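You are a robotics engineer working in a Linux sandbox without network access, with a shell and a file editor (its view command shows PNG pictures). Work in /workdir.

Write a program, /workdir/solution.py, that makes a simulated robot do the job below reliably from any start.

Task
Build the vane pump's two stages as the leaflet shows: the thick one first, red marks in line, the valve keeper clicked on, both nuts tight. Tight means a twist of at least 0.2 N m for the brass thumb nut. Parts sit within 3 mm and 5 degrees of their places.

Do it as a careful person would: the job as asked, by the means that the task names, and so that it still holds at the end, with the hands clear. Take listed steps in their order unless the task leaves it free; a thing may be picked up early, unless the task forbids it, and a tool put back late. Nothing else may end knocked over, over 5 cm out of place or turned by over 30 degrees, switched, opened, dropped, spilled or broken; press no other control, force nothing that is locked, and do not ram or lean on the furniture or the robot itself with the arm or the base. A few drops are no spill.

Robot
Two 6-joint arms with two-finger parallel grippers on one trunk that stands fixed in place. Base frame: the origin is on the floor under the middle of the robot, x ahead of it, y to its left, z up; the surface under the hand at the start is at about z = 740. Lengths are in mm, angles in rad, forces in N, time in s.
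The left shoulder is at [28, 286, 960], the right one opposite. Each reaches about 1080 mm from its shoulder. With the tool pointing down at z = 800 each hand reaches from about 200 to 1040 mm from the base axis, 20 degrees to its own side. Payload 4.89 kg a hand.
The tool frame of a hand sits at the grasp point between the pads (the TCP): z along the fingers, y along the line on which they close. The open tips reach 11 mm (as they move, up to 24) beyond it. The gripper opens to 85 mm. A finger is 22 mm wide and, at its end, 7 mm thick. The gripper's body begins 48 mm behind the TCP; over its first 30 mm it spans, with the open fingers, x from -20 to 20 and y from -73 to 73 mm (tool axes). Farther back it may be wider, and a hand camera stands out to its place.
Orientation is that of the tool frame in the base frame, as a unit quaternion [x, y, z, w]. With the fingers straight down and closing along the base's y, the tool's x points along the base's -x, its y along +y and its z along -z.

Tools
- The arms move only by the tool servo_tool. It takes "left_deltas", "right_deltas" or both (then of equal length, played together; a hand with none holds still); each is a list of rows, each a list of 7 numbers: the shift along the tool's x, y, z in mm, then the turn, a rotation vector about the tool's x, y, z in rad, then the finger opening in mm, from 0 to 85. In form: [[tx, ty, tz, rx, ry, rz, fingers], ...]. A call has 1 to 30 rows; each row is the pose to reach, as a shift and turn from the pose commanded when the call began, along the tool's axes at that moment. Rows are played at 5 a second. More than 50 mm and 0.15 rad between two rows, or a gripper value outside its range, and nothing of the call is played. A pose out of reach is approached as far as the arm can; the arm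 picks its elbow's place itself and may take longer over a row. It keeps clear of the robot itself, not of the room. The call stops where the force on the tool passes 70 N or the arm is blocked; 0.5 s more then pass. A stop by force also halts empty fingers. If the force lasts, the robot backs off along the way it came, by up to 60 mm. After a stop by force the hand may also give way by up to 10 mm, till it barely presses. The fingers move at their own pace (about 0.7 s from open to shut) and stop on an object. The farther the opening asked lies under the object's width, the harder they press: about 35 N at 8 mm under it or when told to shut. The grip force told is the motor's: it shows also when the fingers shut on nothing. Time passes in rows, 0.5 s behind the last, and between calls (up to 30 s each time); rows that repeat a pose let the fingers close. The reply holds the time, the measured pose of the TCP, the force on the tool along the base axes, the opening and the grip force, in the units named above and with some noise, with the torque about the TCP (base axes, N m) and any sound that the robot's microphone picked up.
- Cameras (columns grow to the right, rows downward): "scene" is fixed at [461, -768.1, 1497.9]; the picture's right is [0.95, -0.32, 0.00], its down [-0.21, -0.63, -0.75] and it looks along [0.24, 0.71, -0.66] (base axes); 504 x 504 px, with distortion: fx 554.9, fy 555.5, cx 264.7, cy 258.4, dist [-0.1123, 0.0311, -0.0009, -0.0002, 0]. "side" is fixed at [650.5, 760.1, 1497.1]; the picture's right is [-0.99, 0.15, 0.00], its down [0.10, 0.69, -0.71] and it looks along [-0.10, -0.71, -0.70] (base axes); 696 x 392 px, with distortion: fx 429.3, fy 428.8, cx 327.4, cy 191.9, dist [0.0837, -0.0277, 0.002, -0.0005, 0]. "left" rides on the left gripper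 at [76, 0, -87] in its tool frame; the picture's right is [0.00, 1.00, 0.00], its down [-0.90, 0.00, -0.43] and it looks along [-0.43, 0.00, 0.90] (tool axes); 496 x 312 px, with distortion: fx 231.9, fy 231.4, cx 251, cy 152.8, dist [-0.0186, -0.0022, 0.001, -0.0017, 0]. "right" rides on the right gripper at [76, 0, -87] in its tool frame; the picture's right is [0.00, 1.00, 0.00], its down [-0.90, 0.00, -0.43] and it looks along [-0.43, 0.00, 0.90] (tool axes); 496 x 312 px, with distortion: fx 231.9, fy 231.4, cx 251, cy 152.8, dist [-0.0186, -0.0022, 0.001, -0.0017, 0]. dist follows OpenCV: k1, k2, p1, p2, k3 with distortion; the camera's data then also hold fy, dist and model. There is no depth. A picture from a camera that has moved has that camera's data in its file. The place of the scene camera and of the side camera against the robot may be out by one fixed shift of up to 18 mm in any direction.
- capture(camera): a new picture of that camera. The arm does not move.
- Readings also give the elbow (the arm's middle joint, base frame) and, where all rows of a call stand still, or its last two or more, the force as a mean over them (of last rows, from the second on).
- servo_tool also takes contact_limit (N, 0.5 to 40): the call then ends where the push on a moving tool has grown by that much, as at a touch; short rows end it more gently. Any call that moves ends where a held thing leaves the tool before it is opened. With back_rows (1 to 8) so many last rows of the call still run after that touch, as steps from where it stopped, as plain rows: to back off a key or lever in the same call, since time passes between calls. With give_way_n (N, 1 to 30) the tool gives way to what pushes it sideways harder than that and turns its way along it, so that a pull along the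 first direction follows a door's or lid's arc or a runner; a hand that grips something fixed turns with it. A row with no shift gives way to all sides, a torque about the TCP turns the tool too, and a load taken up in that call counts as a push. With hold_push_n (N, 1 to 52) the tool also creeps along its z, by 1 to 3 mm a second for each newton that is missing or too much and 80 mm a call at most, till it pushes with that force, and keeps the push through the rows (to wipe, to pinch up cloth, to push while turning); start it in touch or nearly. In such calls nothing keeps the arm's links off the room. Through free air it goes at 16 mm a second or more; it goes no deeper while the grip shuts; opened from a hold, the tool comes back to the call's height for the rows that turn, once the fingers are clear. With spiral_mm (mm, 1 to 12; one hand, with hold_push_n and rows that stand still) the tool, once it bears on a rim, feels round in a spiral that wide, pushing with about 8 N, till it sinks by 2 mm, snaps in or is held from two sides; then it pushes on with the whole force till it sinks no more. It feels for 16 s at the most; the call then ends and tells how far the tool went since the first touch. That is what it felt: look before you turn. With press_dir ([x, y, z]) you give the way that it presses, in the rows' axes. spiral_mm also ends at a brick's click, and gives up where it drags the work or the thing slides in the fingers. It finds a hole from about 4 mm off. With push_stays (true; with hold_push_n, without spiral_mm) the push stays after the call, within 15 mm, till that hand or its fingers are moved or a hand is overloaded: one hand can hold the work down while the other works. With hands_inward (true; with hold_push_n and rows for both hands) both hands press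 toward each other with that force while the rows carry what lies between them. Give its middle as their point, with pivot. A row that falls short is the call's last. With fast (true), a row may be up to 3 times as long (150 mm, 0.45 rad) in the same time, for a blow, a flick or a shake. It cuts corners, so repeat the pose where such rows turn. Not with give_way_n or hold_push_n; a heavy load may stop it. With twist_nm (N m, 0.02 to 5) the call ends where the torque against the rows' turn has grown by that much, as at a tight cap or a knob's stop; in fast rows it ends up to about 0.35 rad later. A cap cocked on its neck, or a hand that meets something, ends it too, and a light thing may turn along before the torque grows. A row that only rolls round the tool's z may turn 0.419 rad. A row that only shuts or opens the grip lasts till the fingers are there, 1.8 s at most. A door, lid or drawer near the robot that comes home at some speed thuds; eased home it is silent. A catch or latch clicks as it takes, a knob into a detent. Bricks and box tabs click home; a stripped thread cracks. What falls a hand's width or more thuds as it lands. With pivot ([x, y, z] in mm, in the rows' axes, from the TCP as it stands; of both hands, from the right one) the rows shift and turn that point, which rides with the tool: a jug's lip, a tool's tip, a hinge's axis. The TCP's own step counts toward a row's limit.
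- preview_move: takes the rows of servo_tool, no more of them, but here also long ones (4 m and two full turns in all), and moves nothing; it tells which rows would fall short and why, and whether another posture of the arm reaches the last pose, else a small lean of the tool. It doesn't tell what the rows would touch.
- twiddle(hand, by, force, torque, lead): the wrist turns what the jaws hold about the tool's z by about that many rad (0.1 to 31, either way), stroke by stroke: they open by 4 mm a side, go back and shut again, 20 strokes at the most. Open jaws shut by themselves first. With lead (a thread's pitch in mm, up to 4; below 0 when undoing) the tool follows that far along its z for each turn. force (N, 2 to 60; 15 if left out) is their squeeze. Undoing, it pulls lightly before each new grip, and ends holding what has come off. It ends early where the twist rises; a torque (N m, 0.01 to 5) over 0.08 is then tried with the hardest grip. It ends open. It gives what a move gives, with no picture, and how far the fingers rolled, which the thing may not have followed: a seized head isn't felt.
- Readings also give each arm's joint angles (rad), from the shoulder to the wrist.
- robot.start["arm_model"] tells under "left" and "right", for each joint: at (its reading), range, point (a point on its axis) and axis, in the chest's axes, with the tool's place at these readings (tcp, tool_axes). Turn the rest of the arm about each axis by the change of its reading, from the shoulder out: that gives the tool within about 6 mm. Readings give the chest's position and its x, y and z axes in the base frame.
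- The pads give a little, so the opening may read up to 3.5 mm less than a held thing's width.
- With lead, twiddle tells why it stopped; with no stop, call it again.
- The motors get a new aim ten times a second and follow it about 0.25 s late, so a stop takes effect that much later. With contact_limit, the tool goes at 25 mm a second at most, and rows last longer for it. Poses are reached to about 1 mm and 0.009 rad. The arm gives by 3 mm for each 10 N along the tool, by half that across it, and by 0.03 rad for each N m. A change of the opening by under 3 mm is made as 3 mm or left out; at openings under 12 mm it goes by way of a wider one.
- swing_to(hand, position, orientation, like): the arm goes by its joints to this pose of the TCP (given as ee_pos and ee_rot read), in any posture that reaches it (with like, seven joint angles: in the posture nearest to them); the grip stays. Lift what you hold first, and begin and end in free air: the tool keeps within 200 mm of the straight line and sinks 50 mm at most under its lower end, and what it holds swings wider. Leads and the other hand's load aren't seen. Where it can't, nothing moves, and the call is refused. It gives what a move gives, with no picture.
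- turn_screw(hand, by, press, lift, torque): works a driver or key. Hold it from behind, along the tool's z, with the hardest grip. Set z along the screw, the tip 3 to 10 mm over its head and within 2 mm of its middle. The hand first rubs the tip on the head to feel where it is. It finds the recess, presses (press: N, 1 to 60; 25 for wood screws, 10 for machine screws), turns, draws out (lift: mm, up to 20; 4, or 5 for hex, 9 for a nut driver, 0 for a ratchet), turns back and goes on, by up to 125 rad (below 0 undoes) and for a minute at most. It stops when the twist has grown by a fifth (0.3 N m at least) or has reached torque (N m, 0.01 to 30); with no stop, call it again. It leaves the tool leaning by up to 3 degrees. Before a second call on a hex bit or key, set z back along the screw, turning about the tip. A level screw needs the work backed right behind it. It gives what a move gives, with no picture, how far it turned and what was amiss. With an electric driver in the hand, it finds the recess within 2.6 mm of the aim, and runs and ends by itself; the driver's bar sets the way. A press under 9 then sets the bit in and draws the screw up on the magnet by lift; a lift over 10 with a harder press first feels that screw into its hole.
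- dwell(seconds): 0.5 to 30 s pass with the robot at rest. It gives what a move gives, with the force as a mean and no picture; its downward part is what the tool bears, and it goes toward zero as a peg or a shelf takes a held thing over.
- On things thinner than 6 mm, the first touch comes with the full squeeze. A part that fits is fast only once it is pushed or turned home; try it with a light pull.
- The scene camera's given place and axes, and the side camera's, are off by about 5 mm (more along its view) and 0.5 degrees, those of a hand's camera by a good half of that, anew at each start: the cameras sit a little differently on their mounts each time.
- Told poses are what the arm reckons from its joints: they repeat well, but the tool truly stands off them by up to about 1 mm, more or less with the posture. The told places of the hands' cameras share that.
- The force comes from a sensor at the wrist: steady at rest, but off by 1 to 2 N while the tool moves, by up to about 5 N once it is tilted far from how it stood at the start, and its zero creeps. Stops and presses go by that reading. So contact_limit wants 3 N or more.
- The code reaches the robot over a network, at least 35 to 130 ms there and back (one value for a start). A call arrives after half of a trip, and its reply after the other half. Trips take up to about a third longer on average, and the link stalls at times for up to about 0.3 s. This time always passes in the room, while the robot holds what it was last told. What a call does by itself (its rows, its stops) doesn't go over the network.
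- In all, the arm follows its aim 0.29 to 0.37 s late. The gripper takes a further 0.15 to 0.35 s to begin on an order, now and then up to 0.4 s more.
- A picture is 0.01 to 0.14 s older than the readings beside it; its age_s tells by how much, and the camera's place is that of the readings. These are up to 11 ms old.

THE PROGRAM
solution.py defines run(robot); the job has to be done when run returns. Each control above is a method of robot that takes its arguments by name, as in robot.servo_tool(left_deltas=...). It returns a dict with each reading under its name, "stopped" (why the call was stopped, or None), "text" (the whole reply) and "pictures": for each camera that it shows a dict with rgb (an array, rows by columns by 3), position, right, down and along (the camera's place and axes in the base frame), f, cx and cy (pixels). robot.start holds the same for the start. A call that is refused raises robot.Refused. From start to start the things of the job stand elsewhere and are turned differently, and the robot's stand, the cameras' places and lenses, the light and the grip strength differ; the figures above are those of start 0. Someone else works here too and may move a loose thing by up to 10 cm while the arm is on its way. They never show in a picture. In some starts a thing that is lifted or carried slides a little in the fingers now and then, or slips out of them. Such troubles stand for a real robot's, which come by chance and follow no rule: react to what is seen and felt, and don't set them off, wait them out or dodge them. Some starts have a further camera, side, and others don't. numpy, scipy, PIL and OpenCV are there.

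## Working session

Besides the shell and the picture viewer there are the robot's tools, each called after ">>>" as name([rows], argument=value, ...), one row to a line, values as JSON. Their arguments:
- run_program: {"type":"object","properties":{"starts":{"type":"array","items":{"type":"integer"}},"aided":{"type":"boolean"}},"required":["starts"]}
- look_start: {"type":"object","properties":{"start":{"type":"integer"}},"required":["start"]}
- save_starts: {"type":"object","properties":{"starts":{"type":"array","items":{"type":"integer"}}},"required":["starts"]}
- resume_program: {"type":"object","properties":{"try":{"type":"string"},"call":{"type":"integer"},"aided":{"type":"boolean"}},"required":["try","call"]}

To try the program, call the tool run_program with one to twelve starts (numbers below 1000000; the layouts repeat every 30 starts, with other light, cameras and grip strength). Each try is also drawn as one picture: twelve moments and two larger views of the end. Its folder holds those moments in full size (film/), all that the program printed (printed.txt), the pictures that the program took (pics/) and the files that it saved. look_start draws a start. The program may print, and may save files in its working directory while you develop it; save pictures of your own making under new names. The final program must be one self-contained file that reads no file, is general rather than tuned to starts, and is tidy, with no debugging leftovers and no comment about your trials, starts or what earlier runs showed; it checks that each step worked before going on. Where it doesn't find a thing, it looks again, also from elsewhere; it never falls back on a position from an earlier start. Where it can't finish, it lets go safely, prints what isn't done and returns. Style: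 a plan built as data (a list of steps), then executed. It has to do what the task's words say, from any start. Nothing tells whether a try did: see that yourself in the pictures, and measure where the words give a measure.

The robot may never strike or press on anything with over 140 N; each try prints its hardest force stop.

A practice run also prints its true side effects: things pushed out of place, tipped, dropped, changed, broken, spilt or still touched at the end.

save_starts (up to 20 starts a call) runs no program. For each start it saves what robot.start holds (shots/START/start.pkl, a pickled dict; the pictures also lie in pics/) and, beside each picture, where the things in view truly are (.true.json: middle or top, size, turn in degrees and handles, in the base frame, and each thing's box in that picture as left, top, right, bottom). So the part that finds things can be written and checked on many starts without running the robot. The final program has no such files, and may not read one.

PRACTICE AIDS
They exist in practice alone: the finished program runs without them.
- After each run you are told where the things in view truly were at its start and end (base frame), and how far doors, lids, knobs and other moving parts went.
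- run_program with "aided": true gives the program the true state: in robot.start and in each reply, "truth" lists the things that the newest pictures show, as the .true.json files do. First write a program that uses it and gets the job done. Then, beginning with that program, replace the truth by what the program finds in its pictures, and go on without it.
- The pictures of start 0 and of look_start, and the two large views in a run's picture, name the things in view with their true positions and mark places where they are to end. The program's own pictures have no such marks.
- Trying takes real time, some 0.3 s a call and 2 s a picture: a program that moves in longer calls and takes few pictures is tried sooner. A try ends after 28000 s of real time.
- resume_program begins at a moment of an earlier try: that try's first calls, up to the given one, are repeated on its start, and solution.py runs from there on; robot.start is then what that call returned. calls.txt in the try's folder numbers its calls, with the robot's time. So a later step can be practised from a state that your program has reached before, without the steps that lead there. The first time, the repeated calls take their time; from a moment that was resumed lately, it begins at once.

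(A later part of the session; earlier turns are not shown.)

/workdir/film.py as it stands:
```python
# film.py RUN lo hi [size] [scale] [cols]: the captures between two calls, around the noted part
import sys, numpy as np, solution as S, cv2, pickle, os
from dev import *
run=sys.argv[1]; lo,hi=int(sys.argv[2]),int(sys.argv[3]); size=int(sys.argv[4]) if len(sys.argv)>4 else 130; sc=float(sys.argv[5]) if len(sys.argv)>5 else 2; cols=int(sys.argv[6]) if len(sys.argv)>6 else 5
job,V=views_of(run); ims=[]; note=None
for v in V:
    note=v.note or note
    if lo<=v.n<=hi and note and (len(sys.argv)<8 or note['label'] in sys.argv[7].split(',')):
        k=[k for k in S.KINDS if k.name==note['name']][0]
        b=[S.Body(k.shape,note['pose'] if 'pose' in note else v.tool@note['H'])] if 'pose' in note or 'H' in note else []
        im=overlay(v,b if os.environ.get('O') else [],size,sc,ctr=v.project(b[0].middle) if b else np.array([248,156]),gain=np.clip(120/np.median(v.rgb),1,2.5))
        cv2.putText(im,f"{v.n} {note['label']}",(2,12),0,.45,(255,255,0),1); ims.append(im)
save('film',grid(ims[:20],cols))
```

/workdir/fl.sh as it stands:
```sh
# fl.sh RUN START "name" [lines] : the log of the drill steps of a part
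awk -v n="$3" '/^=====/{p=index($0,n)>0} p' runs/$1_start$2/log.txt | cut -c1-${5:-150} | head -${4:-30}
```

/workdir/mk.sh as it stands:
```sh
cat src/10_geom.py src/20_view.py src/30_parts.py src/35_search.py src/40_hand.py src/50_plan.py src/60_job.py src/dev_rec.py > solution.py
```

>>> run_program(starts=[100,101,102,103,104,105,106,107], aided=true)

```text
start 100: the program ran to its end; ended at 2578 s after 1107 calls; force stops 0; side effects: none; picture: runs/051_start100/film.png
truly, at the start (base frame, mm): thick stator middle [960.0, 387.0, 753.0], turned -135.0 degrees; thick rotor middle [845.0, 384.0, 753.0], turned 165.0 degrees; long vane middle [616.0, -114.0, 761.0], turned -87.0 degrees; long vane middle [618.0, -154.0, 761.0], turned -87.0 degrees; thin stator middle [812.0, 254.0, 749.0], turned -110.0 degrees; thin rotor middle [561.0, 347.0, 749.0], turned -141.0 degrees; short vane middle [584.0, 32.0, 749.0], turned 109.0 degrees; short vane middle [668.0, -342.0, 749.0], turned -161.0 degrees; black middle plate middle [884.0, 66.0, 745.0], turned -89.0 degrees; silver end plate middle [572.0, 200.0, 755.0], turned -99.0 degrees; exhaust valve middle [723.0, -202.0, 745.0], turned -89.0 degrees; inlet strainer middle [882.0, -105.0, 755.0], turned 137.0 degrees; blue oil baffle middle [799.0, -200.0, 756.0], turned -108.0 degrees; spacer sleeve middle [694.0, -300.0, 753.0], turned 75.0 degrees; spacer sleeve middle [869.0, -22.0, 753.0], turned -117.0 degrees; valve keeper middle [629.0, -316.0, 746.0], turned 155.0 degrees
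truly, at the end (base frame, mm): thick stator middle [770.0, 70.0, 781.0], turned -89.0 degrees; thick rotor middle [773.0, 70.0, 781.0], turned -90.0 degrees; long vane middle [774.0, 55.0, 781.0], turned 91.0 degrees; thin stator middle [770.0, 69.0, 813.0], turned -90.0 degrees; thin rotor middle [773.0, 70.0, 813.0], turned 91.0 degrees; short vane middle [773.0, 55.0, 813.0], turned -89.0 degrees; black middle plate middle [770.0, 69.0, 799.0], turned -90.0 degrees; silver end plate middle [771.0, 70.0, 837.0], turned -90.0 degrees; exhaust valve middle [754.0, 70.0, 839.0], turned -3.0 degrees; inlet strainer middle [770.0, -12.0, 765.0], turned -162.0 degrees; blue oil baffle middle [771.0, 71.0, 862.0], turned 90.0 degrees; spacer sleeve middle [770.0, 34.0, 847.0], turned 107.0 degrees; spacer sleeve middle [770.0, 106.0, 847.0], turned -115.0 degrees; valve keeper middle [755.0, 70.0, 851.0], turned -147.0 degrees; brass thumb nut middle [770.0, 34.0, 872.0], turned -77.0 degrees; brass thumb nut middle [770.0, 106.0, 872.0], turned -11.0 degrees
The pump is built.

start 101: the program ran to its end; ended at 2672 s after 1128 calls; force stops 0; side effects: none; picture: runs/051_start101/film.png
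truly, at the start (base frame, mm): thick stator middle [776.0, 263.0, 753.0], turned -99.0 degrees; thick rotor middle [735.0, 368.0, 753.0], turned -53.0 degrees; long vane middle [671.0, -160.0, 761.0], turned -102.0 degrees; long vane middle [663.0, -199.0, 761.0], turned -102.0 degrees; thin stator middle [662.0, 163.0, 749.0], turned 10.0 degrees; thin rotor middle [899.0, 247.0, 749.0], turned -40.0 degrees; short vane middle [594.0, -107.0, 749.0], turned 110.0 degrees; short vane middle [554.0, -162.0, 749.0], turned 4.0 degrees; black middle plate middle [647.0, -11.0, 745.0], turned -61.0 degrees; silver end plate middle [602.0, 295.0, 755.0], turned 115.0 degrees; exhaust valve middle [884.0, -367.0, 745.0], turned -156.0 degrees; inlet strainer middle [724.0, -415.0, 755.0], turned 4.0 degrees; blue oil baffle middle [798.0, -214.0, 756.0], turned -115.0 degrees; spacer sleeve middle [906.0, -77.0, 753.0], turned 63.0 degrees; spacer sleeve middle [913.0, 67.0, 753.0], turned -77.0 degrees; valve keeper middle [666.0, -334.0, 746.0], turned 154.0 degrees
truly, at the end (base frame, mm): thick stator middle [771.0, 20.0, 781.0], turned 90.0 degrees; thick rotor middle [773.0, 20.0, 781.0], turned -90.0 degrees; long vane middle [773.0, 35.0, 781.0], turned 91.0 degrees; long vane middle [773.0, 4.0, 781.0], turned 90.0 degrees; thin stator middle [770.0, 20.0, 813.0], turned -90.0 degrees; thin rotor middle [774.0, 20.0, 813.0], turned -90.0 degrees; short vane middle [774.0, 6.0, 813.0], turned -91.0 degrees; short vane middle [775.0, 34.0, 813.0], turned 90.0 degrees; black middle plate middle [770.0, 20.0, 799.0], turned -90.0 degrees; silver end plate middle [770.0, 21.0, 837.0], turned -91.0 degrees; exhaust valve middle [754.0, 20.0, 839.0], turned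 -66.0 degrees; inlet strainer middle [770.0, -63.0, 765.0], turned -156.0 degrees; blue oil baffle middle [770.0, 19.0, 862.0], turned -90.0 degrees; spacer sleeve middle [769.0, -16.0, 847.0], turned 2.0 degrees; spacer sleeve middle [769.0, 56.0, 847.0], turned -47.0 degrees; valve keeper middle [754.0, 21.0, 851.0], turned -149.0 degrees
The pump is built.

start 102: the program ran to its end; ended at 3273 s after 1357 calls; force stops 0; side effects: none; picture: runs/051_start102/film.png
truly, at the start (base frame, mm): thick stator middle [667.0, 241.0, 753.0], turned -56.0 degrees; thick rotor middle [526.0, 247.0, 753.0], turned 100.0 degrees; long vane middle [431.0, -131.0, 761.0], turned -93.0 degrees; long vane middle [429.0, -171.0, 761.0], turned -93.0 degrees; thin stator middle [405.0, 418.0, 749.0], turned 76.0 degrees; thin rotor middle [424.0, 167.0, 749.0], turned -84.0 degrees; short vane middle [554.0, -40.0, 759.0], turned -128.0 degrees; short vane middle [489.0, -267.0, 749.0], turned -96.0 degrees; black middle plate middle [434.0, 260.0, 745.0], turned -16.0 degrees; silver end plate middle [596.0, 371.0, 755.0], turned -164.0 degrees; exhaust valve middle [444.0, 66.0, 745.0], turned -51.0 degrees; inlet strainer middle [557.0, -330.0, 755.0], turned -14.0 degrees; blue oil baffle middle [541.0, -236.0, 756.0], turned -94.0 degrees; spacer sleeve middle [366.0, 146.0, 753.0], turned -119.0 degrees; spacer sleeve middle [492.0, -102.0, 753.0], turned -57.0 degrees; valve keeper middle [345.0, -40.0, 746.0], turned 137.0 degrees
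truly, at the end (base frame, mm): thick stator middle [570.0, 70.0, 781.0], turned -91.0 degrees; thick rotor middle [573.0, 70.0, 781.0], turned -89.0 degrees; long vane middle [573.0, 85.0, 781.0], turned 91.0 degrees; long vane middle [574.0, 56.0, 781.0], turned 91.0 degrees; thin stator middle [570.0, 71.0, 813.0], turned -90.0 degrees; thin rotor middle [574.0, 70.0, 813.0], turned 92.0 degrees; short vane middle [574.0, 85.0, 813.0], turned 90.0 degrees; short vane middle [574.0, 56.0, 813.0], turned 89.0 degrees; black middle plate middle [570.0, 69.0, 799.0], turned -91.0 degrees; silver end plate middle [570.0, 71.0, 837.0], turned -91.0 degrees; exhaust valve middle [554.0, 71.0, 839.0], turned -112.0 degrees; inlet strainer middle [570.0, -12.0, 765.0], turned 106.0 degrees; blue oil baffle middle [570.0, 69.0, 862.0], turned 90.0 degrees; spacer sleeve middle [569.0, 34.0, 847.0], turned -179.0 degrees; spacer sleeve middle [570.0, 105.0, 847.0], turned 6.0 degrees; valve keeper middle [554.0, 71.0, 851.0], turned -169.0 degrees
The pump is built.

start 103: the program ran to its end; ended at 1165 s after 619 calls; force stops 0; side effects: none; picture: runs/051_start103/film.png
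truly, at the start (base frame, mm): thick stator middle [646.0, 126.0, 753.0], turned -28.0 degrees; thick rotor middle [911.0, 355.0, 753.0], turned 64.0 degrees; long vane middle [651.0, -87.0, 761.0], turned -88.0 degrees; long vane middle [652.0, -127.0, 761.0], turned -88.0 degrees; thin stator middle [819.0, 331.0, 749.0], turned 167.0 degrees; thin rotor middle [776.0, 450.0, 749.0], turned 167.0 degrees; short vane middle [720.0, -53.0, 749.0], turned 12.0 degrees; short vane middle [743.0, 34.0, 759.0], turned -108.0 degrees; black middle plate middle [696.0, 369.0, 745.0], turned -99.0 degrees; silver end plate middle [591.0, 429.0, 755.0], turned 36.0 degrees; exhaust valve middle [883.0, 251.0, 745.0], turned 32.0 degrees; inlet strainer middle [675.0, 20.0, 755.0], turned 80.0 degrees; blue oil baffle middle [803.0, -154.0, 756.0], turned -57.0 degrees; spacer sleeve middle [730.0, -313.0, 753.0], turned -95.0 degrees; spacer sleeve middle [896.0, 146.0, 753.0], turned 42.0 degrees; valve keeper middle [604.0, 52.0, 746.0], turned 83.0 degrees
truly, at the end (base frame, mm): thick stator middle [770.0, 120.0, 781.0], turned -90.0 degrees; thick rotor middle [774.0, 120.0, 781.0], turned -90.0 degrees; long vane middle [774.0, 105.0, 781.0], turned -90.0 degrees; long vane middle [870.0, -61.0, 753.0], turned 180.0 degrees; thin stator middle [819.0, 331.0, 749.0], turned 167.0 degrees; thin rotor middle [776.0, 450.0, 749.0], turned 167.0 degrees; short vane middle [720.0, -53.0, 749.0], turned 12.0 degrees; short vane middle [743.0, 34.0, 759.0], turned -108.0 degrees; black middle plate middle [696.0, 369.0, 745.0], turned -99.0 degrees; silver end plate middle [591.0, 429.0, 755.0], turned 36.0 degrees; exhaust valve middle [883.0, 251.0, 745.0], turned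 32.0 degrees; inlet strainer middle [675.0, 20.0, 755.0], turned 80.0 degrees; blue oil baffle middle [803.0, -154.0, 756.0], turned -57.0 degrees; spacer sleeve middle [730.0, -313.0, 753.0], turned -95.0 degrees; spacer sleeve middle [896.0, 146.0, 753.0], turned 42.0 degrees; valve keeper middle [604.0, 52.0, 746.0], turned 83.0 degrees
Stopped (Stuck): the long vane did not go in. Not fitted: long vane, middle plate, thin stator, thin rotor, short vane, short vane, end plate, exhaust valve, valve keeper, spacer sleeve, spacer sleeve, oil baffle, thumb nut, thumb nut, inlet strainer.

start 104: the program ran to its end; ended at 4136 s after 1867 calls; force stops 0; side effects: none; picture: runs/051_start104/film.png
truly, at the start (base frame, mm): thick stator middle [644.0, 407.0, 753.0], turned 72.0 degrees; thick rotor middle [786.0, 482.0, 753.0], turned 83.0 degrees; long vane middle [625.0, -16.0, 761.0], turned -77.0 degrees; long vane middle [634.0, -55.0, 761.0], turned -77.0 degrees; thin stator middle [638.0, 302.0, 749.0], turned -174.0 degrees; thin rotor middle [730.0, 446.0, 749.0], turned 105.0 degrees; short vane middle [834.0, 90.0, 749.0], turned 7.0 degrees; short vane middle [600.0, 117.0, 749.0], turned 143.0 degrees; black middle plate middle [551.0, 187.0, 745.0], turned 89.0 degrees; silver end plate middle [537.0, 505.0, 755.0], turned 55.0 degrees; exhaust valve middle [811.0, 252.0, 745.0], turned -123.0 degrees; inlet strainer middle [619.0, 216.0, 755.0], turned 61.0 degrees; blue oil baffle middle [749.0, -96.0, 756.0], turned -79.0 degrees; spacer sleeve middle [582.0, -208.0, 753.0], turned 125.0 degrees; spacer sleeve middle [636.0, 174.0, 753.0], turned -78.0 degrees; valve keeper middle [842.0, -8.0, 746.0], turned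 -140.0 degrees
truly, at the end (base frame, mm): thick stator middle [720.0, 170.0, 781.0], turned -90.0 degrees; thick rotor middle [724.0, 170.0, 781.0], turned 90.0 degrees; long vane middle [723.0, 155.0, 781.0], turned 90.0 degrees; long vane middle [724.0, 185.0, 781.0], turned -90.0 degrees; thin stator middle [721.0, 170.0, 813.0], turned -90.0 degrees; thin rotor middle [724.0, 170.0, 813.0], turned 90.0 degrees; short vane middle [724.0, 156.0, 813.0], turned -90.0 degrees; black middle plate middle [720.0, 171.0, 799.0], turned -90.0 degrees; silver end plate middle [719.0, 170.0, 837.0], turned -90.0 degrees; exhaust valve middle [703.0, 170.0, 839.0], turned -134.0 degrees; inlet strainer middle [720.0, 88.0, 765.0], turned -84.0 degrees; blue oil baffle middle [720.0, 169.0, 862.0], turned 90.0 degrees; spacer sleeve middle [720.0, 134.0, 847.0], turned 149.0 degrees; spacer sleeve middle [719.0, 206.0, 847.0], turned 143.0 degrees; valve keeper middle [703.0, 170.0, 851.0], turned -15.0 degrees; brass thumb nut middle [720.0, 206.0, 872.0], turned -32.0 degrees
The pump is built.

start 105: the program ran to its end; ended at 2987 s after 1249 calls; force stops 0; side effects: none; picture: runs/051_start105/film.png
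truly, at the start (base frame, mm): thick stator middle [674.0, 220.0, 753.0], turned 115.0 degrees; thick rotor middle [602.0, 463.0, 753.0], turned -125.0 degrees; long vane middle [427.0, 23.0, 761.0], turned -94.0 degrees; long vane middle [424.0, -16.0, 761.0], turned -94.0 degrees; thin stator middle [464.0, 321.0, 749.0], turned 133.0 degrees; thin rotor middle [522.0, 515.0, 749.0], turned 135.0 degrees; short vane middle [579.0, -46.0, 749.0], turned -178.0 degrees; short vane middle [362.0, -140.0, 749.0], turned -154.0 degrees; black middle plate middle [419.0, 128.0, 745.0], turned 24.0 degrees; silver end plate middle [403.0, 453.0, 755.0], turned -143.0 degrees; exhaust valve middle [662.0, 49.0, 745.0], turned 52.0 degrees; inlet strainer middle [348.0, -103.0, 755.0], turned -22.0 degrees; blue oil baffle middle [677.0, -148.0, 756.0], turned -107.0 degrees; spacer sleeve middle [424.0, 211.0, 753.0], turned -134.0 degrees; spacer sleeve middle [557.0, -259.0, 753.0], turned 118.0 degrees; valve keeper middle [501.0, -62.0, 746.0], turned 138.0 degrees
truly, at the end (base frame, mm): thick stator middle [570.0, 121.0, 781.0], turned -90.0 degrees; thick rotor middle [574.0, 120.0, 781.0], turned 90.0 degrees; long vane middle [574.0, 134.0, 781.0], turned 90.0 degrees; long vane middle [574.0, 106.0, 781.0], turned -90.0 degrees; thin stator middle [570.0, 119.0, 813.0], turned -90.0 degrees; thin rotor middle [574.0, 120.0, 813.0], turned -90.0 degrees; short vane middle [574.0, 134.0, 813.0], turned -90.0 degrees; short vane middle [574.0, 105.0, 813.0], turned -90.0 degrees; black middle plate middle [570.0, 120.0, 799.0], turned -91.0 degrees; silver end plate middle [570.0, 121.0, 819.0], turned 90.0 degrees; exhaust valve middle [555.0, 122.0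, 839.0], turned 83.0 degrees; inlet strainer middle [348.0, -103.0, 755.0], turned -22.0 degrees; blue oil baffle middle [677.0, -148.0, 756.0], turned -107.0 degrees; spacer sleeve middle [424.0, 211.0, 753.0], turned -134.0 degrees; spacer sleeve middle [557.0, -259.0, 753.0], turned 118.0 degrees; valve keeper middle [461.0, 121.0, 747.0], turned -91.0 degrees
Stopped (Stuck): the valve keeper did not go in. Not fitted: valve keeper, spacer sleeve, spacer sleeve, oil baffle, thumb nut, thumb nut, inlet strainer.

start 106: the program ran to its end; ended at 2641 s after 1135 calls; force stops 0; side effects: none; picture: runs/051_start106/film.png
truly, at the start (base frame, mm): thick stator middle [865.0, 372.0, 753.0], turned 45.0 degrees; thick rotor middle [751.0, 417.0, 753.0], turned 7.0 degrees; long vane middle [550.0, -136.0, 761.0], turned -90.0 degrees; long vane middle [549.0, -176.0, 761.0], turned -90.0 degrees; thin stator middle [683.0, 326.0, 749.0], turned 38.0 degrees; thin rotor middle [514.0, 265.0, 749.0], turned 134.0 degrees; short vane middle [574.0, -322.0, 749.0], turned 49.0 degrees; short vane middle [554.0, 70.0, 749.0], turned -91.0 degrees; black middle plate middle [529.0, 166.0, 745.0], turned 19.0 degrees; silver end plate middle [518.0, 354.0, 755.0], turned -11.0 degrees; exhaust valve middle [767.0, 99.0, 745.0], turned -144.0 degrees; inlet strainer middle [700.0, -99.0, 755.0], turned 121.0 degrees; blue oil baffle middle [675.0, -197.0, 756.0], turned -128.0 degrees; spacer sleeve middle [494.0, -101.0, 753.0], turned -120.0 degrees; spacer sleeve middle [501.0, 20.0, 753.0], turned 99.0 degrees; valve keeper middle [775.0, -44.0, 746.0], turned 157.0 degrees
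truly, at the end (base frame, mm): thick stator middle [671.0, 70.0, 781.0], turned -90.0 degrees; thick rotor middle [673.0, 70.0, 781.0], turned -90.0 degrees; long vane middle [674.0, 85.0, 781.0], turned 90.0 degrees; long vane middle [674.0, 56.0, 781.0], turned 90.0 degrees; thin stator middle [670.0, 69.0, 813.0], turned -91.0 degrees; thin rotor middle [674.0, 70.0, 813.0], turned 91.0 degrees; short vane middle [675.0, 55.0, 813.0], turned 92.0 degrees; short vane middle [674.0, 84.0, 813.0], turned -88.0 degrees; black middle plate middle [670.0, 69.0, 799.0], turned 90.0 degrees; silver end plate middle [669.0, 70.0, 837.0], turned -90.0 degrees; exhaust valve middle [653.0, 70.0, 839.0], turned -129.0 degrees; inlet strainer middle [670.0, -12.0, 765.0], turned -159.0 degrees; blue oil baffle middle [671.0, 69.0, 862.0], turned 90.0 degrees; spacer sleeve middle [669.0, 34.0, 847.0], turned -112.0 degrees; spacer sleeve middle [670.0, 106.0, 847.0], turned 22.0 degrees; valve keeper middle [653.0, 70.0, 851.0], turned 157.0 degrees
The pump is built.

start 107: the program ran to its end; ended at 4667 s after 1900 calls; force stops 0; side effects: none; picture: runs/051_start107/film.png
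truly, at the start (base frame, mm): thick stator middle [900.0, 259.0, 753.0], turned 59.0 degrees; thick rotor middle [852.0, 35.0, 753.0], turned -22.0 degrees; long vane middle [570.0, -267.0, 761.0], turned -66.0 degrees; long vane middle [587.0, -304.0, 761.0], turned -66.0 degrees; thin stator middle [609.0, 22.0, 749.0], turned 13.0 degrees; thin rotor middle [516.0, 225.0, 749.0], turned -7.0 degrees; short vane middle [868.0, -66.0, 749.0], turned 51.0 degrees; short vane middle [550.0, -66.0, 749.0], turned -29.0 degrees; black middle plate middle [739.0, 188.0, 745.0], turned 7.0 degrees; silver end plate middle [620.0, 315.0, 755.0], turned 150.0 degrees; exhaust valve middle [709.0, -242.0, 745.0], turned 138.0 degrees; inlet strainer middle [598.0, -183.0, 755.0], turned -115.0 degrees; blue oil baffle middle [805.0, -278.0, 756.0], turned -106.0 degrees; spacer sleeve middle [713.0, 119.0, 753.0], turned -10.0 degrees; spacer sleeve middle [860.0, -149.0, 753.0], turned -178.0 degrees; valve keeper middle [621.0, -48.0, 746.0], turned -64.0 degrees
truly, at the end (base frame, mm): thick stator middle [720.0, -30.0, 781.0], turned -89.0 degrees; thick rotor middle [724.0, -30.0, 781.0], turned 90.0 degrees; long vane middle [724.0, -16.0, 781.0], turned -90.0 degrees; long vane middle [724.0, -44.0, 781.0], turned 90.0 degrees; thin stator middle [720.0, -30.0, 813.0], turned -90.0 degrees; thin rotor middle [724.0, -30.0, 813.0], turned -90.0 degrees; short vane middle [724.0, -16.0, 813.0], turned 91.0 degrees; short vane middle [723.0, -45.0, 813.0], turned -90.0 degrees; black middle plate middle [721.0, -30.0, 799.0], turned -90.0 degrees; silver end plate middle [720.0, -31.0, 837.0], turned -89.0 degrees; exhaust valve middle [704.0, -31.0, 839.0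], turned -106.0 degrees; inlet strainer middle [721.0, -112.0, 765.0], turned -9.0 degrees; blue oil baffle middle [720.0, -30.0, 862.0], turned -90.0 degrees; spacer sleeve middle [720.0, -66.0, 847.0], turned -40.0 degrees; spacer sleeve middle [719.0, 6.0, 847.0], turned -178.0 degrees; valve keeper middle [704.0, -31.0, 851.0], turned -69.0 degrees
The pump is built.
```

```bash
cd /workdir; grep -c "^DROP" runs/051*/log.txt; grep -H -E "^(DRAG|touched|dragged|NO HOLD)" runs/051*/log.txt | cut -c1-170 | head -40; echo; sh fl.sh 051 103 "long vane" 130 170 | tail -95
```

```text
runs/051_start100/log.txt:6
runs/051_start101/log.txt:7
runs/051_start102/log.txt:8
runs/051_start103/log.txt:2
runs/051_start104/log.txt:8
runs/051_start105/log.txt:4
runs/051_start106/log.txt:7
runs/051_start107/log.txt:6
runs/051_start102/log.txt:NO HOLD
runs/051_start102/log.txt:DRAG right 3.1 [621.4, 91.1, 799.1] [666.4, 91.1, 799.1] [0.0, 0.15, -0.99]
runs/051_start106/log.txt:NO HOLD
runs/051_start106/log.txt:DRAG right -0.9 [434.1, 470.4, 773.7] [434.1, 425.4, 773.7] [0.0, 0.39, -0.92]
runs/051_start107/log.txt:NO HOLD
runs/051_start107/log.txt:DRAG left 2.8 [771.5, -45.2, 799.1] [816.5, -45.2, 799.1] [-0.0, -0.15, -0.99]
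runs/051_start107/log.txt:NO HOLD
runs/051_start107/log.txt:DRAG right -0.9 [341.4, 485.9, 781.2] [363.9, 446.9, 781.2] [0.0, 0.39, -0.92]
runs/051_start107/log.txt:NO HOLD
runs/051_start107/log.txt:DRAG right -0.4 [630.1, -181.1, 778.2] [630.1, -136.1, 778.2] [0.15, 0.0, -0.99]
runs/051_start107/log.txt:touched [0.0, -0.7, -1.4] [0.5, -1.5, 0.5]
runs/051_start107/log.txt:dragged [0.4, -2.1, -13.6] [-0.7, -5.6, 7.9] None
runs/051_start107/log.txt:NO HOLD
runs/051_start107/log.txt:DRAG left inf [760.1, -22.4, 799.1] [799.1, 0.1, 799.1] [0.15, -0.0, -0.99]

down [0.2, -0.6, 0.9] [-0.2, -0.3, 0.3] stopped in row 7 (right hand): the force on the tool changed by as much as was asked; the commanded pose now lies on the row's lin
inspect long vane 0.67 0 [869.9, -59.8, 753.4] lead 0.74 TRUE [0.1, -0.2, -0.4] yaw 179 tilt 0
hold right -0.5 ['to', [869.8, -59.9, 740.0], 1.0] width 5.0 tool [0.0, 0.0, 34.4] [0.0, 0.0, -1.0]
hover 0.66 [-0.1, -0.1, 0.0]
descent [0.0, 0.0, 0.0] [-0.4, -0.6, 0.2]
grip 4.8 dz 0.0 30.4 [-0.5, -0.8, 0.3]
gauge [-0.6, 0.3, -0.3] [-0.0, -0.3, 0.0] 0.37 TRUE [0.1, -0.8, -0.9] yaw -180 tilt 0
down [-0.1, -1.0, 0.9] [-0.8, -0.3, 0.0] stopped in row 7 (right hand): the force on the tool changed by as much as was asked; the commanded pose now lies on the row's li
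inspect long vane 0.66 0 [869.5, -60.4, 753.3] lead 0.71 TRUE [0.5, -0.6, -0.3] yaw 179 tilt 0
hold right -0.5 ['to', [869.8, -59.9, 740.0], 1.0] width 5.0 tool [0.0, 0.0, 34.4] [0.0, -0.0, -1.0]
hover 0.64 [0.1, 0.3, 0.0]
descent [0.0, 0.0, 0.0] [-0.4, -0.4, -0.1]
grip 5.3 dz 0.0 30.1 [-0.4, -0.4, -0.1]
gauge [-0.6, 0.3, -0.7] [0.0, -0.0, 0.0] 0.39 TRUE [0.5, -0.0, -0.5] yaw -179 tilt 0
down [0.3, -0.8, 1.0] [-0.5, -0.6, 0.2] stopped in row 7 (right hand): the force on the tool changed by as much as was asked; the commanded pose now lies on the row's lin
inspect long vane 0.68 0 [869.9, -60.5, 753.4] lead 0.73 TRUE [0.1, -0.5, -0.4] yaw 180 tilt 0
hold right -0.5 ['to', [869.8, -59.9, 740.0], 1.0] width 5.0 tool [-0.0, 0.0, 34.4] [0.0, -0.0, -1.0]
hover 0.67 [-0.2, -0.1, 0.0]
descent [0.0, 0.0, 0.0] [-0.6, -0.2, -0.4]
grip 4.8 dz 0.0 30.6 [-0.6, -0.2, -0.3]
gauge [-0.2, 0.2, 0.4] [-0.0, 0.0, 0.0] 0.32 TRUE [-0.1, -0.7, -1.2] yaw 180 tilt 0
down [-0.6, -1.0, 1.1] [-0.1, -0.3, 0.9] stopped in row 7 (right hand): the force on the tool changed by as much as was asked; the commanded pose now lies on the row's li
inspect long vane 0.68 0 [869.3, -60.4, 753.2] lead 0.72 TRUE [0.7, -0.6, -0.2] yaw 180 tilt 0
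hold right -0.5 ['to', [869.8, -59.9, 740.0], 1.0] width 5.0 tool [-0.0, 0.0, 34.4] [0.0, 0.0, -1.0]
hover 0.68 [0.3, -0.3, 0.0]
descent [0.0, 0.0, 0.0] [-0.1, -0.1, 0.2]
grip 4.8 dz 0.0 30.9 [-0.0, -0.1, 0.4]
gauge [-0.4, 0.3, -0.4] [0.0, -0.0, 0.0] 0.38 TRUE [0.1, -0.2, -0.6] yaw 179 tilt 0
down [-0.4, -0.3, 0.8] [-0.7, -0.5, 0.8] stopped in row 7 (right hand): the force on the tool changed by as much as was asked; the commanded pose now lies on the row's li
inspect long vane 0.67 0 [869.0, -59.6, 753.2] lead 0.72 TRUE [-0.0, -0.4, -0.2] yaw 179 tilt 0
hold right -0.5 ['to', [869.8, -59.9, 740.0], 1.0] width 5.0 tool [0.0, 0.0, 34.4] [0.0, -0.0, -1.0]
hover 0.64 [0.2, 0.1, 0.0]
descent [0.0, 0.0, 0.0] [-0.8, -0.3, 0.3]
grip 4.8 dz 0.0 30.2 [-0.9, -0.2, 0.4]
gauge [-0.3, 0.2, 0.4] [-0.0, 0.1, 0.0] 0.35 TRUE [-0.8, -0.6, -0.2] yaw -180 tilt 0
down [-0.3, -1.0, 0.5] [-0.2, -0.5, 0.6] stopped in row 7 (right hand): the force on the tool changed by as much as was asked; the commanded pose now lies on the row's li
inspect long vane 0.69 0 [868.9, -60.6, 753.1] lead 0.72 TRUE [0.1, -0.4, -0.1] yaw 180 tilt 0
hold right -0.5 ['to', [869.8, -59.9, 740.0], 1.0] width 5.0 tool [0.0, -0.0, 34.4] [0.0, 0.0, -1.0]
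hover 0.66 [0.1, 0.0, 0.0]
descent [0.0, 0.0, 0.0] [-0.3, 0.0, -0.4]
grip 5.3 dz 0.0 30.1 [-0.4, -0.0, -0.4]
gauge [-0.4, 0.3, -0.1] [-0.0, -0.2, 0.0] 0.35 TRUE [-0.1, -0.8, -0.3] yaw 180 tilt 0
down [0.1, -0.5, 0.7] [-0.1, -0.2, -0.2] stopped in row 7 (right hand): the force on the tool changed by as much as was asked; the commanded pose now lies on the row's li
inspect long vane 0.68 0 [869.7, -60.3, 753.2] lead 0.73 TRUE [0.3, -0.7, -0.2] yaw 180 tilt 0
hold right -0.5 ['to', [869.8, -59.9, 740.0], 1.0] width 5.0 tool [-0.0, 0.0, 34.4] [0.0, 0.0, -1.0]
hover 0.65 [-0.1, -0.2, 0.0]
descent [0.0, 0.0, 0.0] [-0.4, -0.4, -0.0]
grip 4.8 dz 0.0 30.0 [-0.5, -0.6, -0.5]
gauge [-0.2, 0.3, 0.1] [-0.0, 0.0, 0.0] 0.35 TRUE [-0.4, -0.9, 0.1] yaw 180 tilt 0
down [-0.4, -0.5, 0.3] [-0.8, -0.3, -0.6] stopped in row 7 (right hand): the force on the tool changed by as much as was asked; the commanded pose now lies on the row's l
inspect long vane 0.68 0 [868.5, -60.3, 753.3] lead 0.74 TRUE [0.5, 0.3, -0.3] yaw 180 tilt 0
hold right -0.5 ['to', [869.8, -59.9, 740.0], 1.0] width 5.0 tool [0.0, 0.0, 34.4] [0.0, 0.0, -1.0]
hover 0.68 [0.1, 0.0, 0.0]
descent [0.0, 0.0, 0.0] [-0.1, 0.2, 0.1]
grip 4.8 dz 0.0 30.4 [-0.3, 0.2, -0.0]
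gauge [-0.8, 0.3, -0.4] [0.0, -0.4, 0.0] 0.36 TRUE [0.2, -0.4, -1.4] yaw -180 tilt 0
down [-0.5, -0.6, 1.0] [-1.2, -0.4, 1.0] stopped in row 7 (right hand): the force on the tool changed by as much as was asked; the commanded pose now lies on the row's li
inspect long vane 0.68 0 [869.5, -60.3, 753.1] lead 0.71 TRUE [0.5, 0.3, -0.1] yaw -180 tilt 0
hold right -0.5 ['to', [869.8, -59.9, 740.0], 1.0] width 5.0 tool [0.0, 0.0, 34.4] [0.0, -0.0, -1.0]
hover 0.67 [0.4, 0.1, 0.0]
descent [0.0, 0.0, 0.0] [-0.2, -0.8, -0.0]
grip 4.8 dz 0.0 30.0 [-0.3, -0.9, 0.1]
gauge [-0.6, 0.3, -0.3] [-0.0, -0.1, 0.0] 0.35 TRUE [-0.0, -0.8, -0.8] yaw -180 tilt 0
down [0.1, -0.6, 0.6] [-0.4, -0.4, 0.4] stopped in row 7 (right hand): the force on the tool changed by as much as was asked; the commanded pose now lies on the row's lin
inspect long vane 0.67 0 [869.3, -60.2, 753.2] lead 0.7 TRUE [0.7, 0.2, -0.2] yaw 179 tilt 0
hold right -0.5 ['to', [869.8, -59.9, 740.0], 1.0] width 5.0 tool [0.0, 0.0, 34.4] [0.0, -0.0, -1.0]
hover 0.65 [0.1, 0.1, 0.0]
descent [0.0, 0.0, 0.0] [0.2, -0.7, 0.0]
grip 5.3 dz 0.0 30.6 [0.2, -0.7, -0.0]
gauge [-0.3, 0.2, 0.1] [-0.0, 0.1, 0.0] 0.38 TRUE [0.2, 0.1, -1.1] yaw 179 tilt 0
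down [-0.3, -0.4, 0.9] [-0.4, -0.4, 0.5] stopped in row 7 (right hand): the force on the tool changed by as much as was asked; the commanded pose now lies on the row's li
inspect long vane 0.67 0 [869.0, -59.9, 753.4] lead 0.74 TRUE [0.0, -0.1, -0.4] yaw 179 tilt 0
hold right -0.5 ['to', [869.8, -59.9, 740.0], 1.0] width 5.0 tool [-0.0, 0.0, 34.4] [0.0, 0.0, -1.0]
hover 0.64 [-0.1, -0.2, 0.0]
descent [0.0, 0.0, 0.0] [-0.2, -0.4, 0.1]
grip 5.3 dz 0.0 30.7 [-0.3, -0.4, 0.2]
gauge [-0.4, 0.2, 0.1] [-0.0, -0.3, 0.0] 0.36 TRUE [-0.0, -0.4, -1.4] yaw -180 tilt 0
down [0.3, -0.9, 1.2] [0.0, -0.4, 0.3] stopped in row 7 (right hand): the force on the tool changed by as much as was asked; the commanded pose now lies on the row's line
inspect long vane 0.68 0 [869.8, -60.4, 753.2] lead 0.72 TRUE [0.2, -0.6, -0.2] yaw 180 tilt 0
hold right -0.5 ['to', [869.8, -59.9, 740.0], 1.0] width 5.0 tool [-0.0, 0.0, 34.4] [0.0, 0.0, -1.0]
hover 0.66 [0.2, -0.1, 0.0]
descent [0.0, 0.0, 0.0] [-0.6, -0.3, -0.2]
grip 5.3 dz 0.0 30.4 [-0.7, -0.3, -0.1]
gauge [-0.3, 0.2, -0.1] [0.0, 0.0, 0.0] 0.38 TRUE [-0.2, -0.7, -0.5] yaw -180 tilt 0
down [0.1, -0.7, 0.5] [-0.6, 0.4, 0.7] stopped in row 7 (right hand): the force on the tool changed by as much as was asked; the commanded pose now lies on the row's line
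inspect long vane 0.68 0 [869.6, -60.3, 753.1] lead 0.72 TRUE [0.4, 0.3, -0.1] yaw 179 tilt 0
hold right -0.5 ['to', [869.8, -59.9, 740.0], 1.0] width 5.0 tool [0.0, 0.0, 34.4] [0.0, 0.0, -1.0]
hover 0.63 [-0.1, 0.1, 0.0]
descent [0.0, 0.0, 0.0] [-0.5, -1.0, 0.0]
grip 5.3 dz 0.0 30.1 [-0.6, -1.1, 0.1]
gauge [-0.1, 0.3, 0.1] [0.0, 0.2, 0.0] 0.36 TRUE [-0.2, -0.3, 0.5] yaw -180 tilt 0
down [-0.2, -0.2, 0.0] [-0.4, -0.3, 0.6] stopped in row 7 (right hand): the force on the tool changed by as much as was asked; the commanded pose now lies on the row's li
inspect long vane 0.66 0 [868.7, -59.8, 753.3] lead 0.72 TRUE [0.3, -0.2, -0.3] yaw 180 tilt 0
hold right -0.5 ['to', [869.8, -59.9, 740.0], 1.0] width 5.0 tool [0.0, 0.0, 34.4] [0.0, 0.0, -1.0]
hover 0.66 [-0.1, 0.2, 0.0]
```

```bash
cd /workdir && sh fl.sh 051 105 "end plate" 60 190; echo; sh fl.sh 051 101 "thick stator" 60 190; echo; sh fl.sh 051 106 "middle plate" 60 190
```

```text
===== end plate call 492
inspect end plate 0.75 0 [402.9, 453.1, 745.5] lead 0.53 TRUE [0.1, -0.1, 0.5] yaw 0 tilt 0
hold left 7.1 seat width 58 tool [-10.0, -0.0, 21.7] [-0.0, 0.0, -1.0]
hover 0.73 [0.3, 0.5, 0.0]
descent [0.0, 0.0, 0.0] [-0.3, -1.3, 0.4]
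grip 58.0 dz 0.0 24.2 [-0.4, -1.3, 0.9]
gauge [-0.3, -0.0, 0.0] [0.0, 0.1, 0.1] 0.64 TRUE [0.2, -0.7, 0.5] yaw 0 tilt 0
DROP row 13 of 17 tilt 0.0
SLIPPED [569.4, 130.1, 911.1]
placed 2 [-0.0, 0.5, 4.4] 0.12 TRUE [0.4, -0.1, -38.0] yaw -1 tilt 0
placed 5 [0.2, 0.1, 0.4] 0.09 TRUE [0.4, -0.1, -38.0] yaw -1 tilt 0
inspect end plate 0.04 158 [428.0, 474.1, 756.7] lead 0.01 TRUE [113.4, -245.1, 5.6] yaw 121 tilt 145
seek False [[[534.7, 234.4, 756.5], 0.25, 0], [[615.2, 112.3, 769.0], 0.23, 90]] ['TRUE', [[[538.0, 229.0, 754.0], 145]]]
inspect end plate 0.54 34 [535.6, 233.1, 761.0] lead 0.31 TRUE [4.9, -8.4, -14.5] yaw 180 tilt 145
hold left 45.2 seat width 58 tool [3.9, 0.0, 25.5] [-0.2, 0.0, -0.98]
hover 0.67 [-0.0, 0.4, 0.0]
descent [-0.3, 1.4, -0.1] [-0.9, -0.1, 0.8]
grip 58.0 dz -0.1 24.1 [-0.7, -1.2, 0.1]
gauge [-0.5, -0.1, -0.4] [-0.0, -0.2, 0.1] 0.66 TRUE [5.2, -8.8, -14.9] yaw 180 tilt 145
gauge [0.1, 0.0, 0.1] [-0.0, -0.4, 0.1] 0.41 TRUE [0.8, 0.9, -18.0] yaw -180 tilt 179
lower True [0.1, 0.2, 34.6] [0.4, -1.7, -1.0] []
spiral [-0.9, 0.6, -0.9] [-0.2, -1.3, 3.3] : it sank and bears again, or is held from
placed 2 [0.1, 0.5, 0.4] 0.6 TRUE [0.4, 0.9, -18.0] yaw -180 tilt 180

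===== thick stator call 70
inspect thick stator 0.75 0 [774.3, 264.0, 753.7] lead 0.67 TRUE [1.7, -1.0, -0.7] yaw -180 tilt 0
mark 0.8 0.9800000190734863
hold left 3.1 seat width 58 tool [0.0, -0.0, 34.7] [-0.0, 0.0, -1.0]
hover 0.74 [-0.1, 0.1, 0.0]
descent [0.0, 0.0, 0.0] [0.1, 0.4, 0.4]
grip 58.0 dz 0.0 26.0 [-0.2, 0.5, 0.9]
gauge [-0.3, 0.1, 0.3] [-0.0, -0.2, -0.0] 0.73 TRUE [1.6, -1.6, -0.1] yaw 0 tilt 0
DROP row 11 of 13 tilt 0.0
SLIPPED [768.7, 20.2, 924.8]
placed 2 [0.6, 0.2, -0.8] 0.09 TRUE [-107.9, 145.7, -32.0] yaw 98 tilt 0
placed 5 [0.1, -0.0, 1.7] 0.08 TRUE [-107.9, 145.7, -32.0] yaw 98 tilt 0
inspect thick stator 0.04 0 [754.9, 289.1, 753.0] lead 0.01 TRUE [-93.9, -123.1, -4.0] yaw -84 tilt 0
seek False [[[580.1, 202.4, 753.4], 0.73, 0], [[411.8, 467.6, 769.0], 0.15, 90], [[640.8, 236.2, 753.3], 0.14, 0]] ['TRUE', [[[581.0, 202.0, 753.0], 180]]]
inspect thick stator 0.75 0 [580.2, 202.5, 753.5] lead 0.66 TRUE [0.8, -0.5, -0.5] yaw 0 tilt 180
mark 0.76 0.9300000071525574
hold left 6.2 seat width 58 tool [0.0, -0.0, 34.7] [-0.0, 0.0, -1.0]
hover 0.77 [0.2, 0.3, 0.0]
descent [0.0, 0.0, 0.0] [-0.3, 0.5, -0.2]
grip 58.0 dz 0.0 25.4 [-0.2, 0.3, 0.3]
gauge [-0.0, 0.0, 0.4] [-0.0, -0.1, -0.1] 0.77 TRUE [0.7, -0.7, -0.2] yaw 180 tilt 180
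gauge [0.1, 0.0, 0.0] [0.0, 0.0, 0.1] 0.65 TRUE [0.9, -0.7, -0.4] yaw -180 tilt 180
lower True [0.0, 0.8, 89.6] [-1.0, 0.5, -5.7] []
spiral [-0.4, 1.1, 9.4] [-0.8, 0.4, -5.2] 
lower True [-0.4, 1.3, 0.4] [-0.5, 0.3, -5.3] []
placed 2 [0.8, -0.1, 0.1] 0.74 TRUE [2.1, -0.3, 0.0] yaw -180 tilt 180

===== middle plate call 240
inspect middle plate 0.6 0 [530.5, 167.0, 744.7] lead 0.55 TRUE [-1.5, -1.0, 0.3] yaw -1 tilt 0
hold left 2.7 seat width 58 tool [-0.0, 0.0, 21.7] [0.0, 0.0, -1.0]
hover 0.64 [0.5, 0.2, 0.0]
descent [0.0, 0.0, 0.0] [0.8, -1.2, 0.2]
grip 58.0 dz 0.0 32.1 [0.5, -1.2, 0.7]
gauge [0.2, 0.1, 0.5] [0.0, 0.3, 0.0] 0.69 TRUE [-2.8, -1.7, 0.4] yaw 0 tilt 0
DROP row 11 of 20 tilt -0.0
SLIPPED [625.3, 102.2, 912.7]
inspect middle plate 0.14 0 [544.1, 153.0, 744.9] lead 0.09 TRUE [22.9, -31.0, 0.1] yaw -170 tilt 180
seek False [[[568.3, 123.0, 745.0], 0.57, 0]] ['TRUE', [[[567.0, 122.0, 745.0], 180]]]
inspect middle plate 0.63 0 [568.3, 122.7, 745.0] lead 0.58 TRUE [-1.3, -0.7, -0.0] yaw -180 tilt 180
hold left 4.3 seat width 58 tool [0.0, -0.0, 21.7] [-0.0, 0.0, -1.0]
hover 0.64 [-0.0, -0.4, 0.0]
descent [0.0, 0.0, 0.0] [0.8, -1.0, 0.3]
grip 58.0 dz 0.0 31.4 [0.7, -0.6, 0.6]
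gauge [-1.0, -0.0, 0.5] [0.0, 0.3, -0.1] 0.62 TRUE [-1.5, 0.2, 0.4] yaw -180 tilt 180
gauge [0.0, 0.1, 0.0] [-0.0, -0.1, 0.3] 0.66 TRUE [-0.8, -1.1, 0.8] yaw -180 tilt 180
lower True [0.5, -0.4, 82.4] [1.0, 0.3, -4.1] []
spiral [0.1, 0.4, 2.6] [0.4, 0.0, -1.6] 
lower False [0.1, 0.4, -2.0] [1.0, -0.5, -0.1] []
placed 2 [0.4, -0.5, -0.1] 0.68 TRUE [-1.0, -0.6, 0.0] yaw -180 tilt 180
```

```bash
cd /workdir && sh mk.sh && python3 film.py 051_start101 70 150 130 2 5 inspect,held,hover
```

```text
(no output)
```

View /workdir/v/film.png

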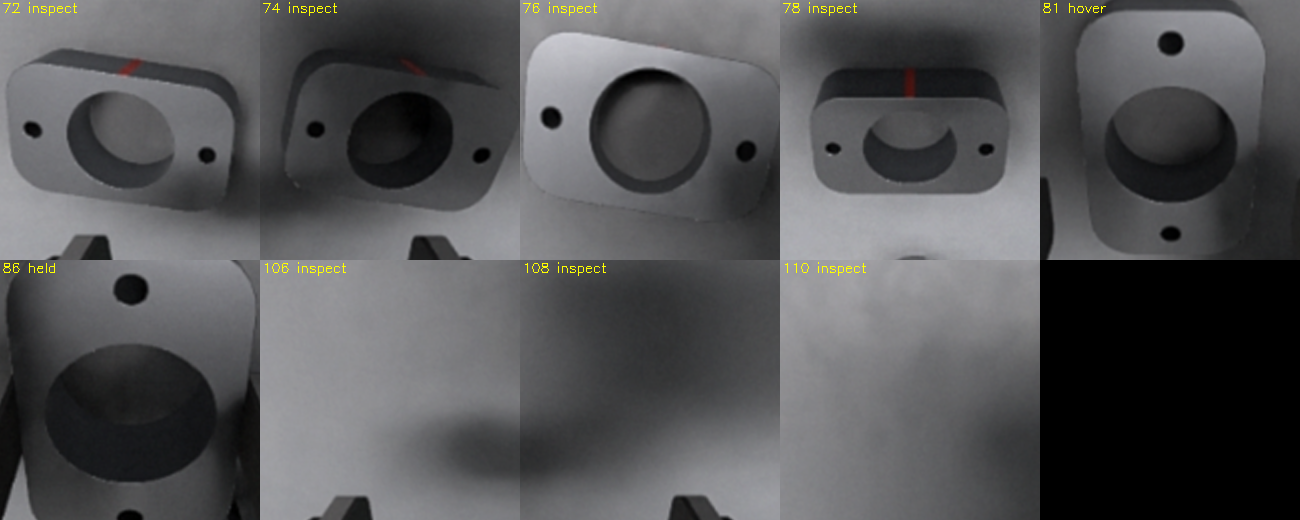

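```bash
cd /workdir && python3 film.py 051_start101 140 175 130 2 5 inspect,held,hover
```

```text
(no output)
```

View /workdir/v/film.png

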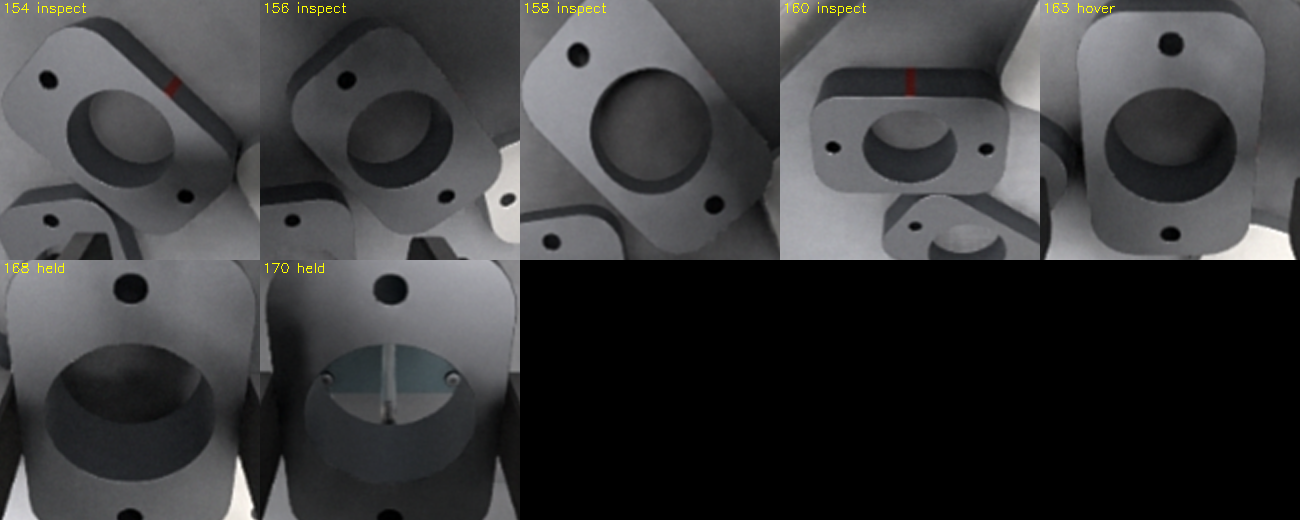

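```bash
cd /workdir && cat mkset.py; sed -n 80,100p dev.py; ls -la sets; grep -l load_set t*.py; 
```

```text
# collects the inspect / seek views of runs with their truth into sets/RUN.pkl
import sys, glob, os, pickle, numpy as np, solution as S
from dev import *
os.makedirs('sets',exist_ok=True)
for d in sorted(glob.glob(f'runs/{sys.argv[1]}_start*')):
    run=d.split('/')[1]
    job,V=views_of(run); cases=[]; cur=None
    for v in V:
        if v.note and v.note['label']!='closer':
            cur=dict(v.note,views=[],run=run,n=v.n) if v.note['label'] in('inspect','everywhere','placed') else None
            if cur: cases.append(cur)
        if cur: cur['views'].append(v)
    first=[v for v in V if v.n<min(c['n'] for c in cases)]
    keep=[]; seen={}
    for c in cases:
        c['views']=c['views'][:{'inspect':7,'placed':2}.get(c['label'],99)]
        c['truth']=list({(t['name'],tuple(t['centre'])):t for v in c['views'] for t in v.truth}.values())
        key=(c['label'],c['name'],tuple(np.round((c['pose'][:3,3] if 'pose' in c else c['n']*np.ones(3))/12)))
        seen[key]=seen.get(key,0)+1
        if seen[key]<=2: keep.append(c)
    job.find_leaflet(first[5:])
    hold=[p.body.pose for p in S.take_stock(first,[S.VANE_BLOCK],[],job.fixtures,job.pump.pose[:2,3]+(10,-50),(320,540))[:1]]
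    def pack(v): return dict(side=v.hand.side,rgb=cv2.imencode('.png',v.rgb)[1],told=v.told,opening=v.opening,focal=v.focal,centre=v.centre,dist=v.dist,n=v.n,truth=v.truth)
    for c in keep: c['views']=[pack(v) for v in c['views']]
    pickle.dump(dict(cases=keep,first=[pack(v) for v in first],pump=job.pump.pose,leaflet=job.leaflet.pose,block=hold,hands={h.side:(h.mount,h.frame) for h in job.hands}),open(f'sets/{run}.pkl','wb'))
    print(run,len(keep),len(first))
    def un(p):
        v=S.View.__new__(S.View); v.__dict__.update(p); v.hand=H[p['side']]; v.rgb=cv2.imdecode(p['rgb'],1); return v
    for c in D['cases']: c['views']=[un(p) for p in c['views']]; c['kind']=[k for k in S.KINDS if k.name==c['name']][0]
    D['first']=[un(p) for p in D['first']]
    job=S.Builder.__new__(S.Builder); job.pump=S.Body(S.PUMP.shape,D['pump']); job.leaflet=S.Body(S.LEAFLET,D['leaflet'])
    job.holders=[S.Body(S.VANE_BLOCK.shape,p) for p in D['block']]; job.fitted=[]; job.stock=[]; job.blanks=[]; job.misses=[]
    D['job']=job
    return D
def all_sets(pat):
    for f in sorted(glob.glob(f'/workdir/sets/{pat}*.pkl')): yield load_set(f.split('/')[-1][:-4])
def true_near(c,p,r=12):
    T=[t for t in c['truth'] if np.linalg.norm(np.array(t['centre'])-p)<r]
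    return min(T,key=lambda t:np.linalg.norm(np.array(t['centre'])-p)) if T else None
total 1065968
drwxr-xr-x  2 agent agent      4096 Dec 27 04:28 .
drwxr-xr-x 10 agent agent      4096 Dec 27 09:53 ..
-rw-r--r--  1 agent agent  41227430 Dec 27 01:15 020_start15.pkl
-rw-r--r--  1 agent agent  39146814 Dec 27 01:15 020_start17.pkl
-rw-r--r--  1 agent agent  68349841 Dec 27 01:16 020_start18.pkl
-rw-r--r--  1 agent agent 116737459 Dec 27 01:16 020_start20.pkl
-rw-r--r--  1 agent agent  43188658 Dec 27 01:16 020_start21.pkl
-rw-r--r--  1 agent agent  43437018 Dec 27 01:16 020_start22.pkl
-rw-r--r--  1 agent agent  27988915 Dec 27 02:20 021_start15.pkl
-rw-r--r--  1 agent agent  75682100 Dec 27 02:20 021_start17.pkl
-rw-r--r--  1 agent agent  81162834 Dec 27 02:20 021_start18.pkl
-rw-r--r--  1 agent agent  81768510 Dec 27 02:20 021_start20.pkl
-rw-r--r--  1 agent agent  70368645 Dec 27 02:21 021_start21.pkl
-rw-r--r--  1 agent agent  84885471 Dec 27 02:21 021_start22.pkl
-rw-r--r--  1 agent agent  49444330 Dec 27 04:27 023_start1.pkl
-rw-r--r--  1 agent agent  37906846 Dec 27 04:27 023_start15.pkl
-rw-r--r--  1 agent agent  67528554 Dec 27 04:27 023_start2.pkl
-rw-r--r--  1 agent agent  61514902 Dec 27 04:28 023_start25.pkl
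-rw-r--r--  1 agent agent  44383397 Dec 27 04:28 023_start29.pkl
-rw-r--r--  1 agent agent  56712170 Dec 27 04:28 023_start3.pkl
t24.py
t25.py
t29.py
t33.py
t34.py
t35.py
t39.py
t40.py
```

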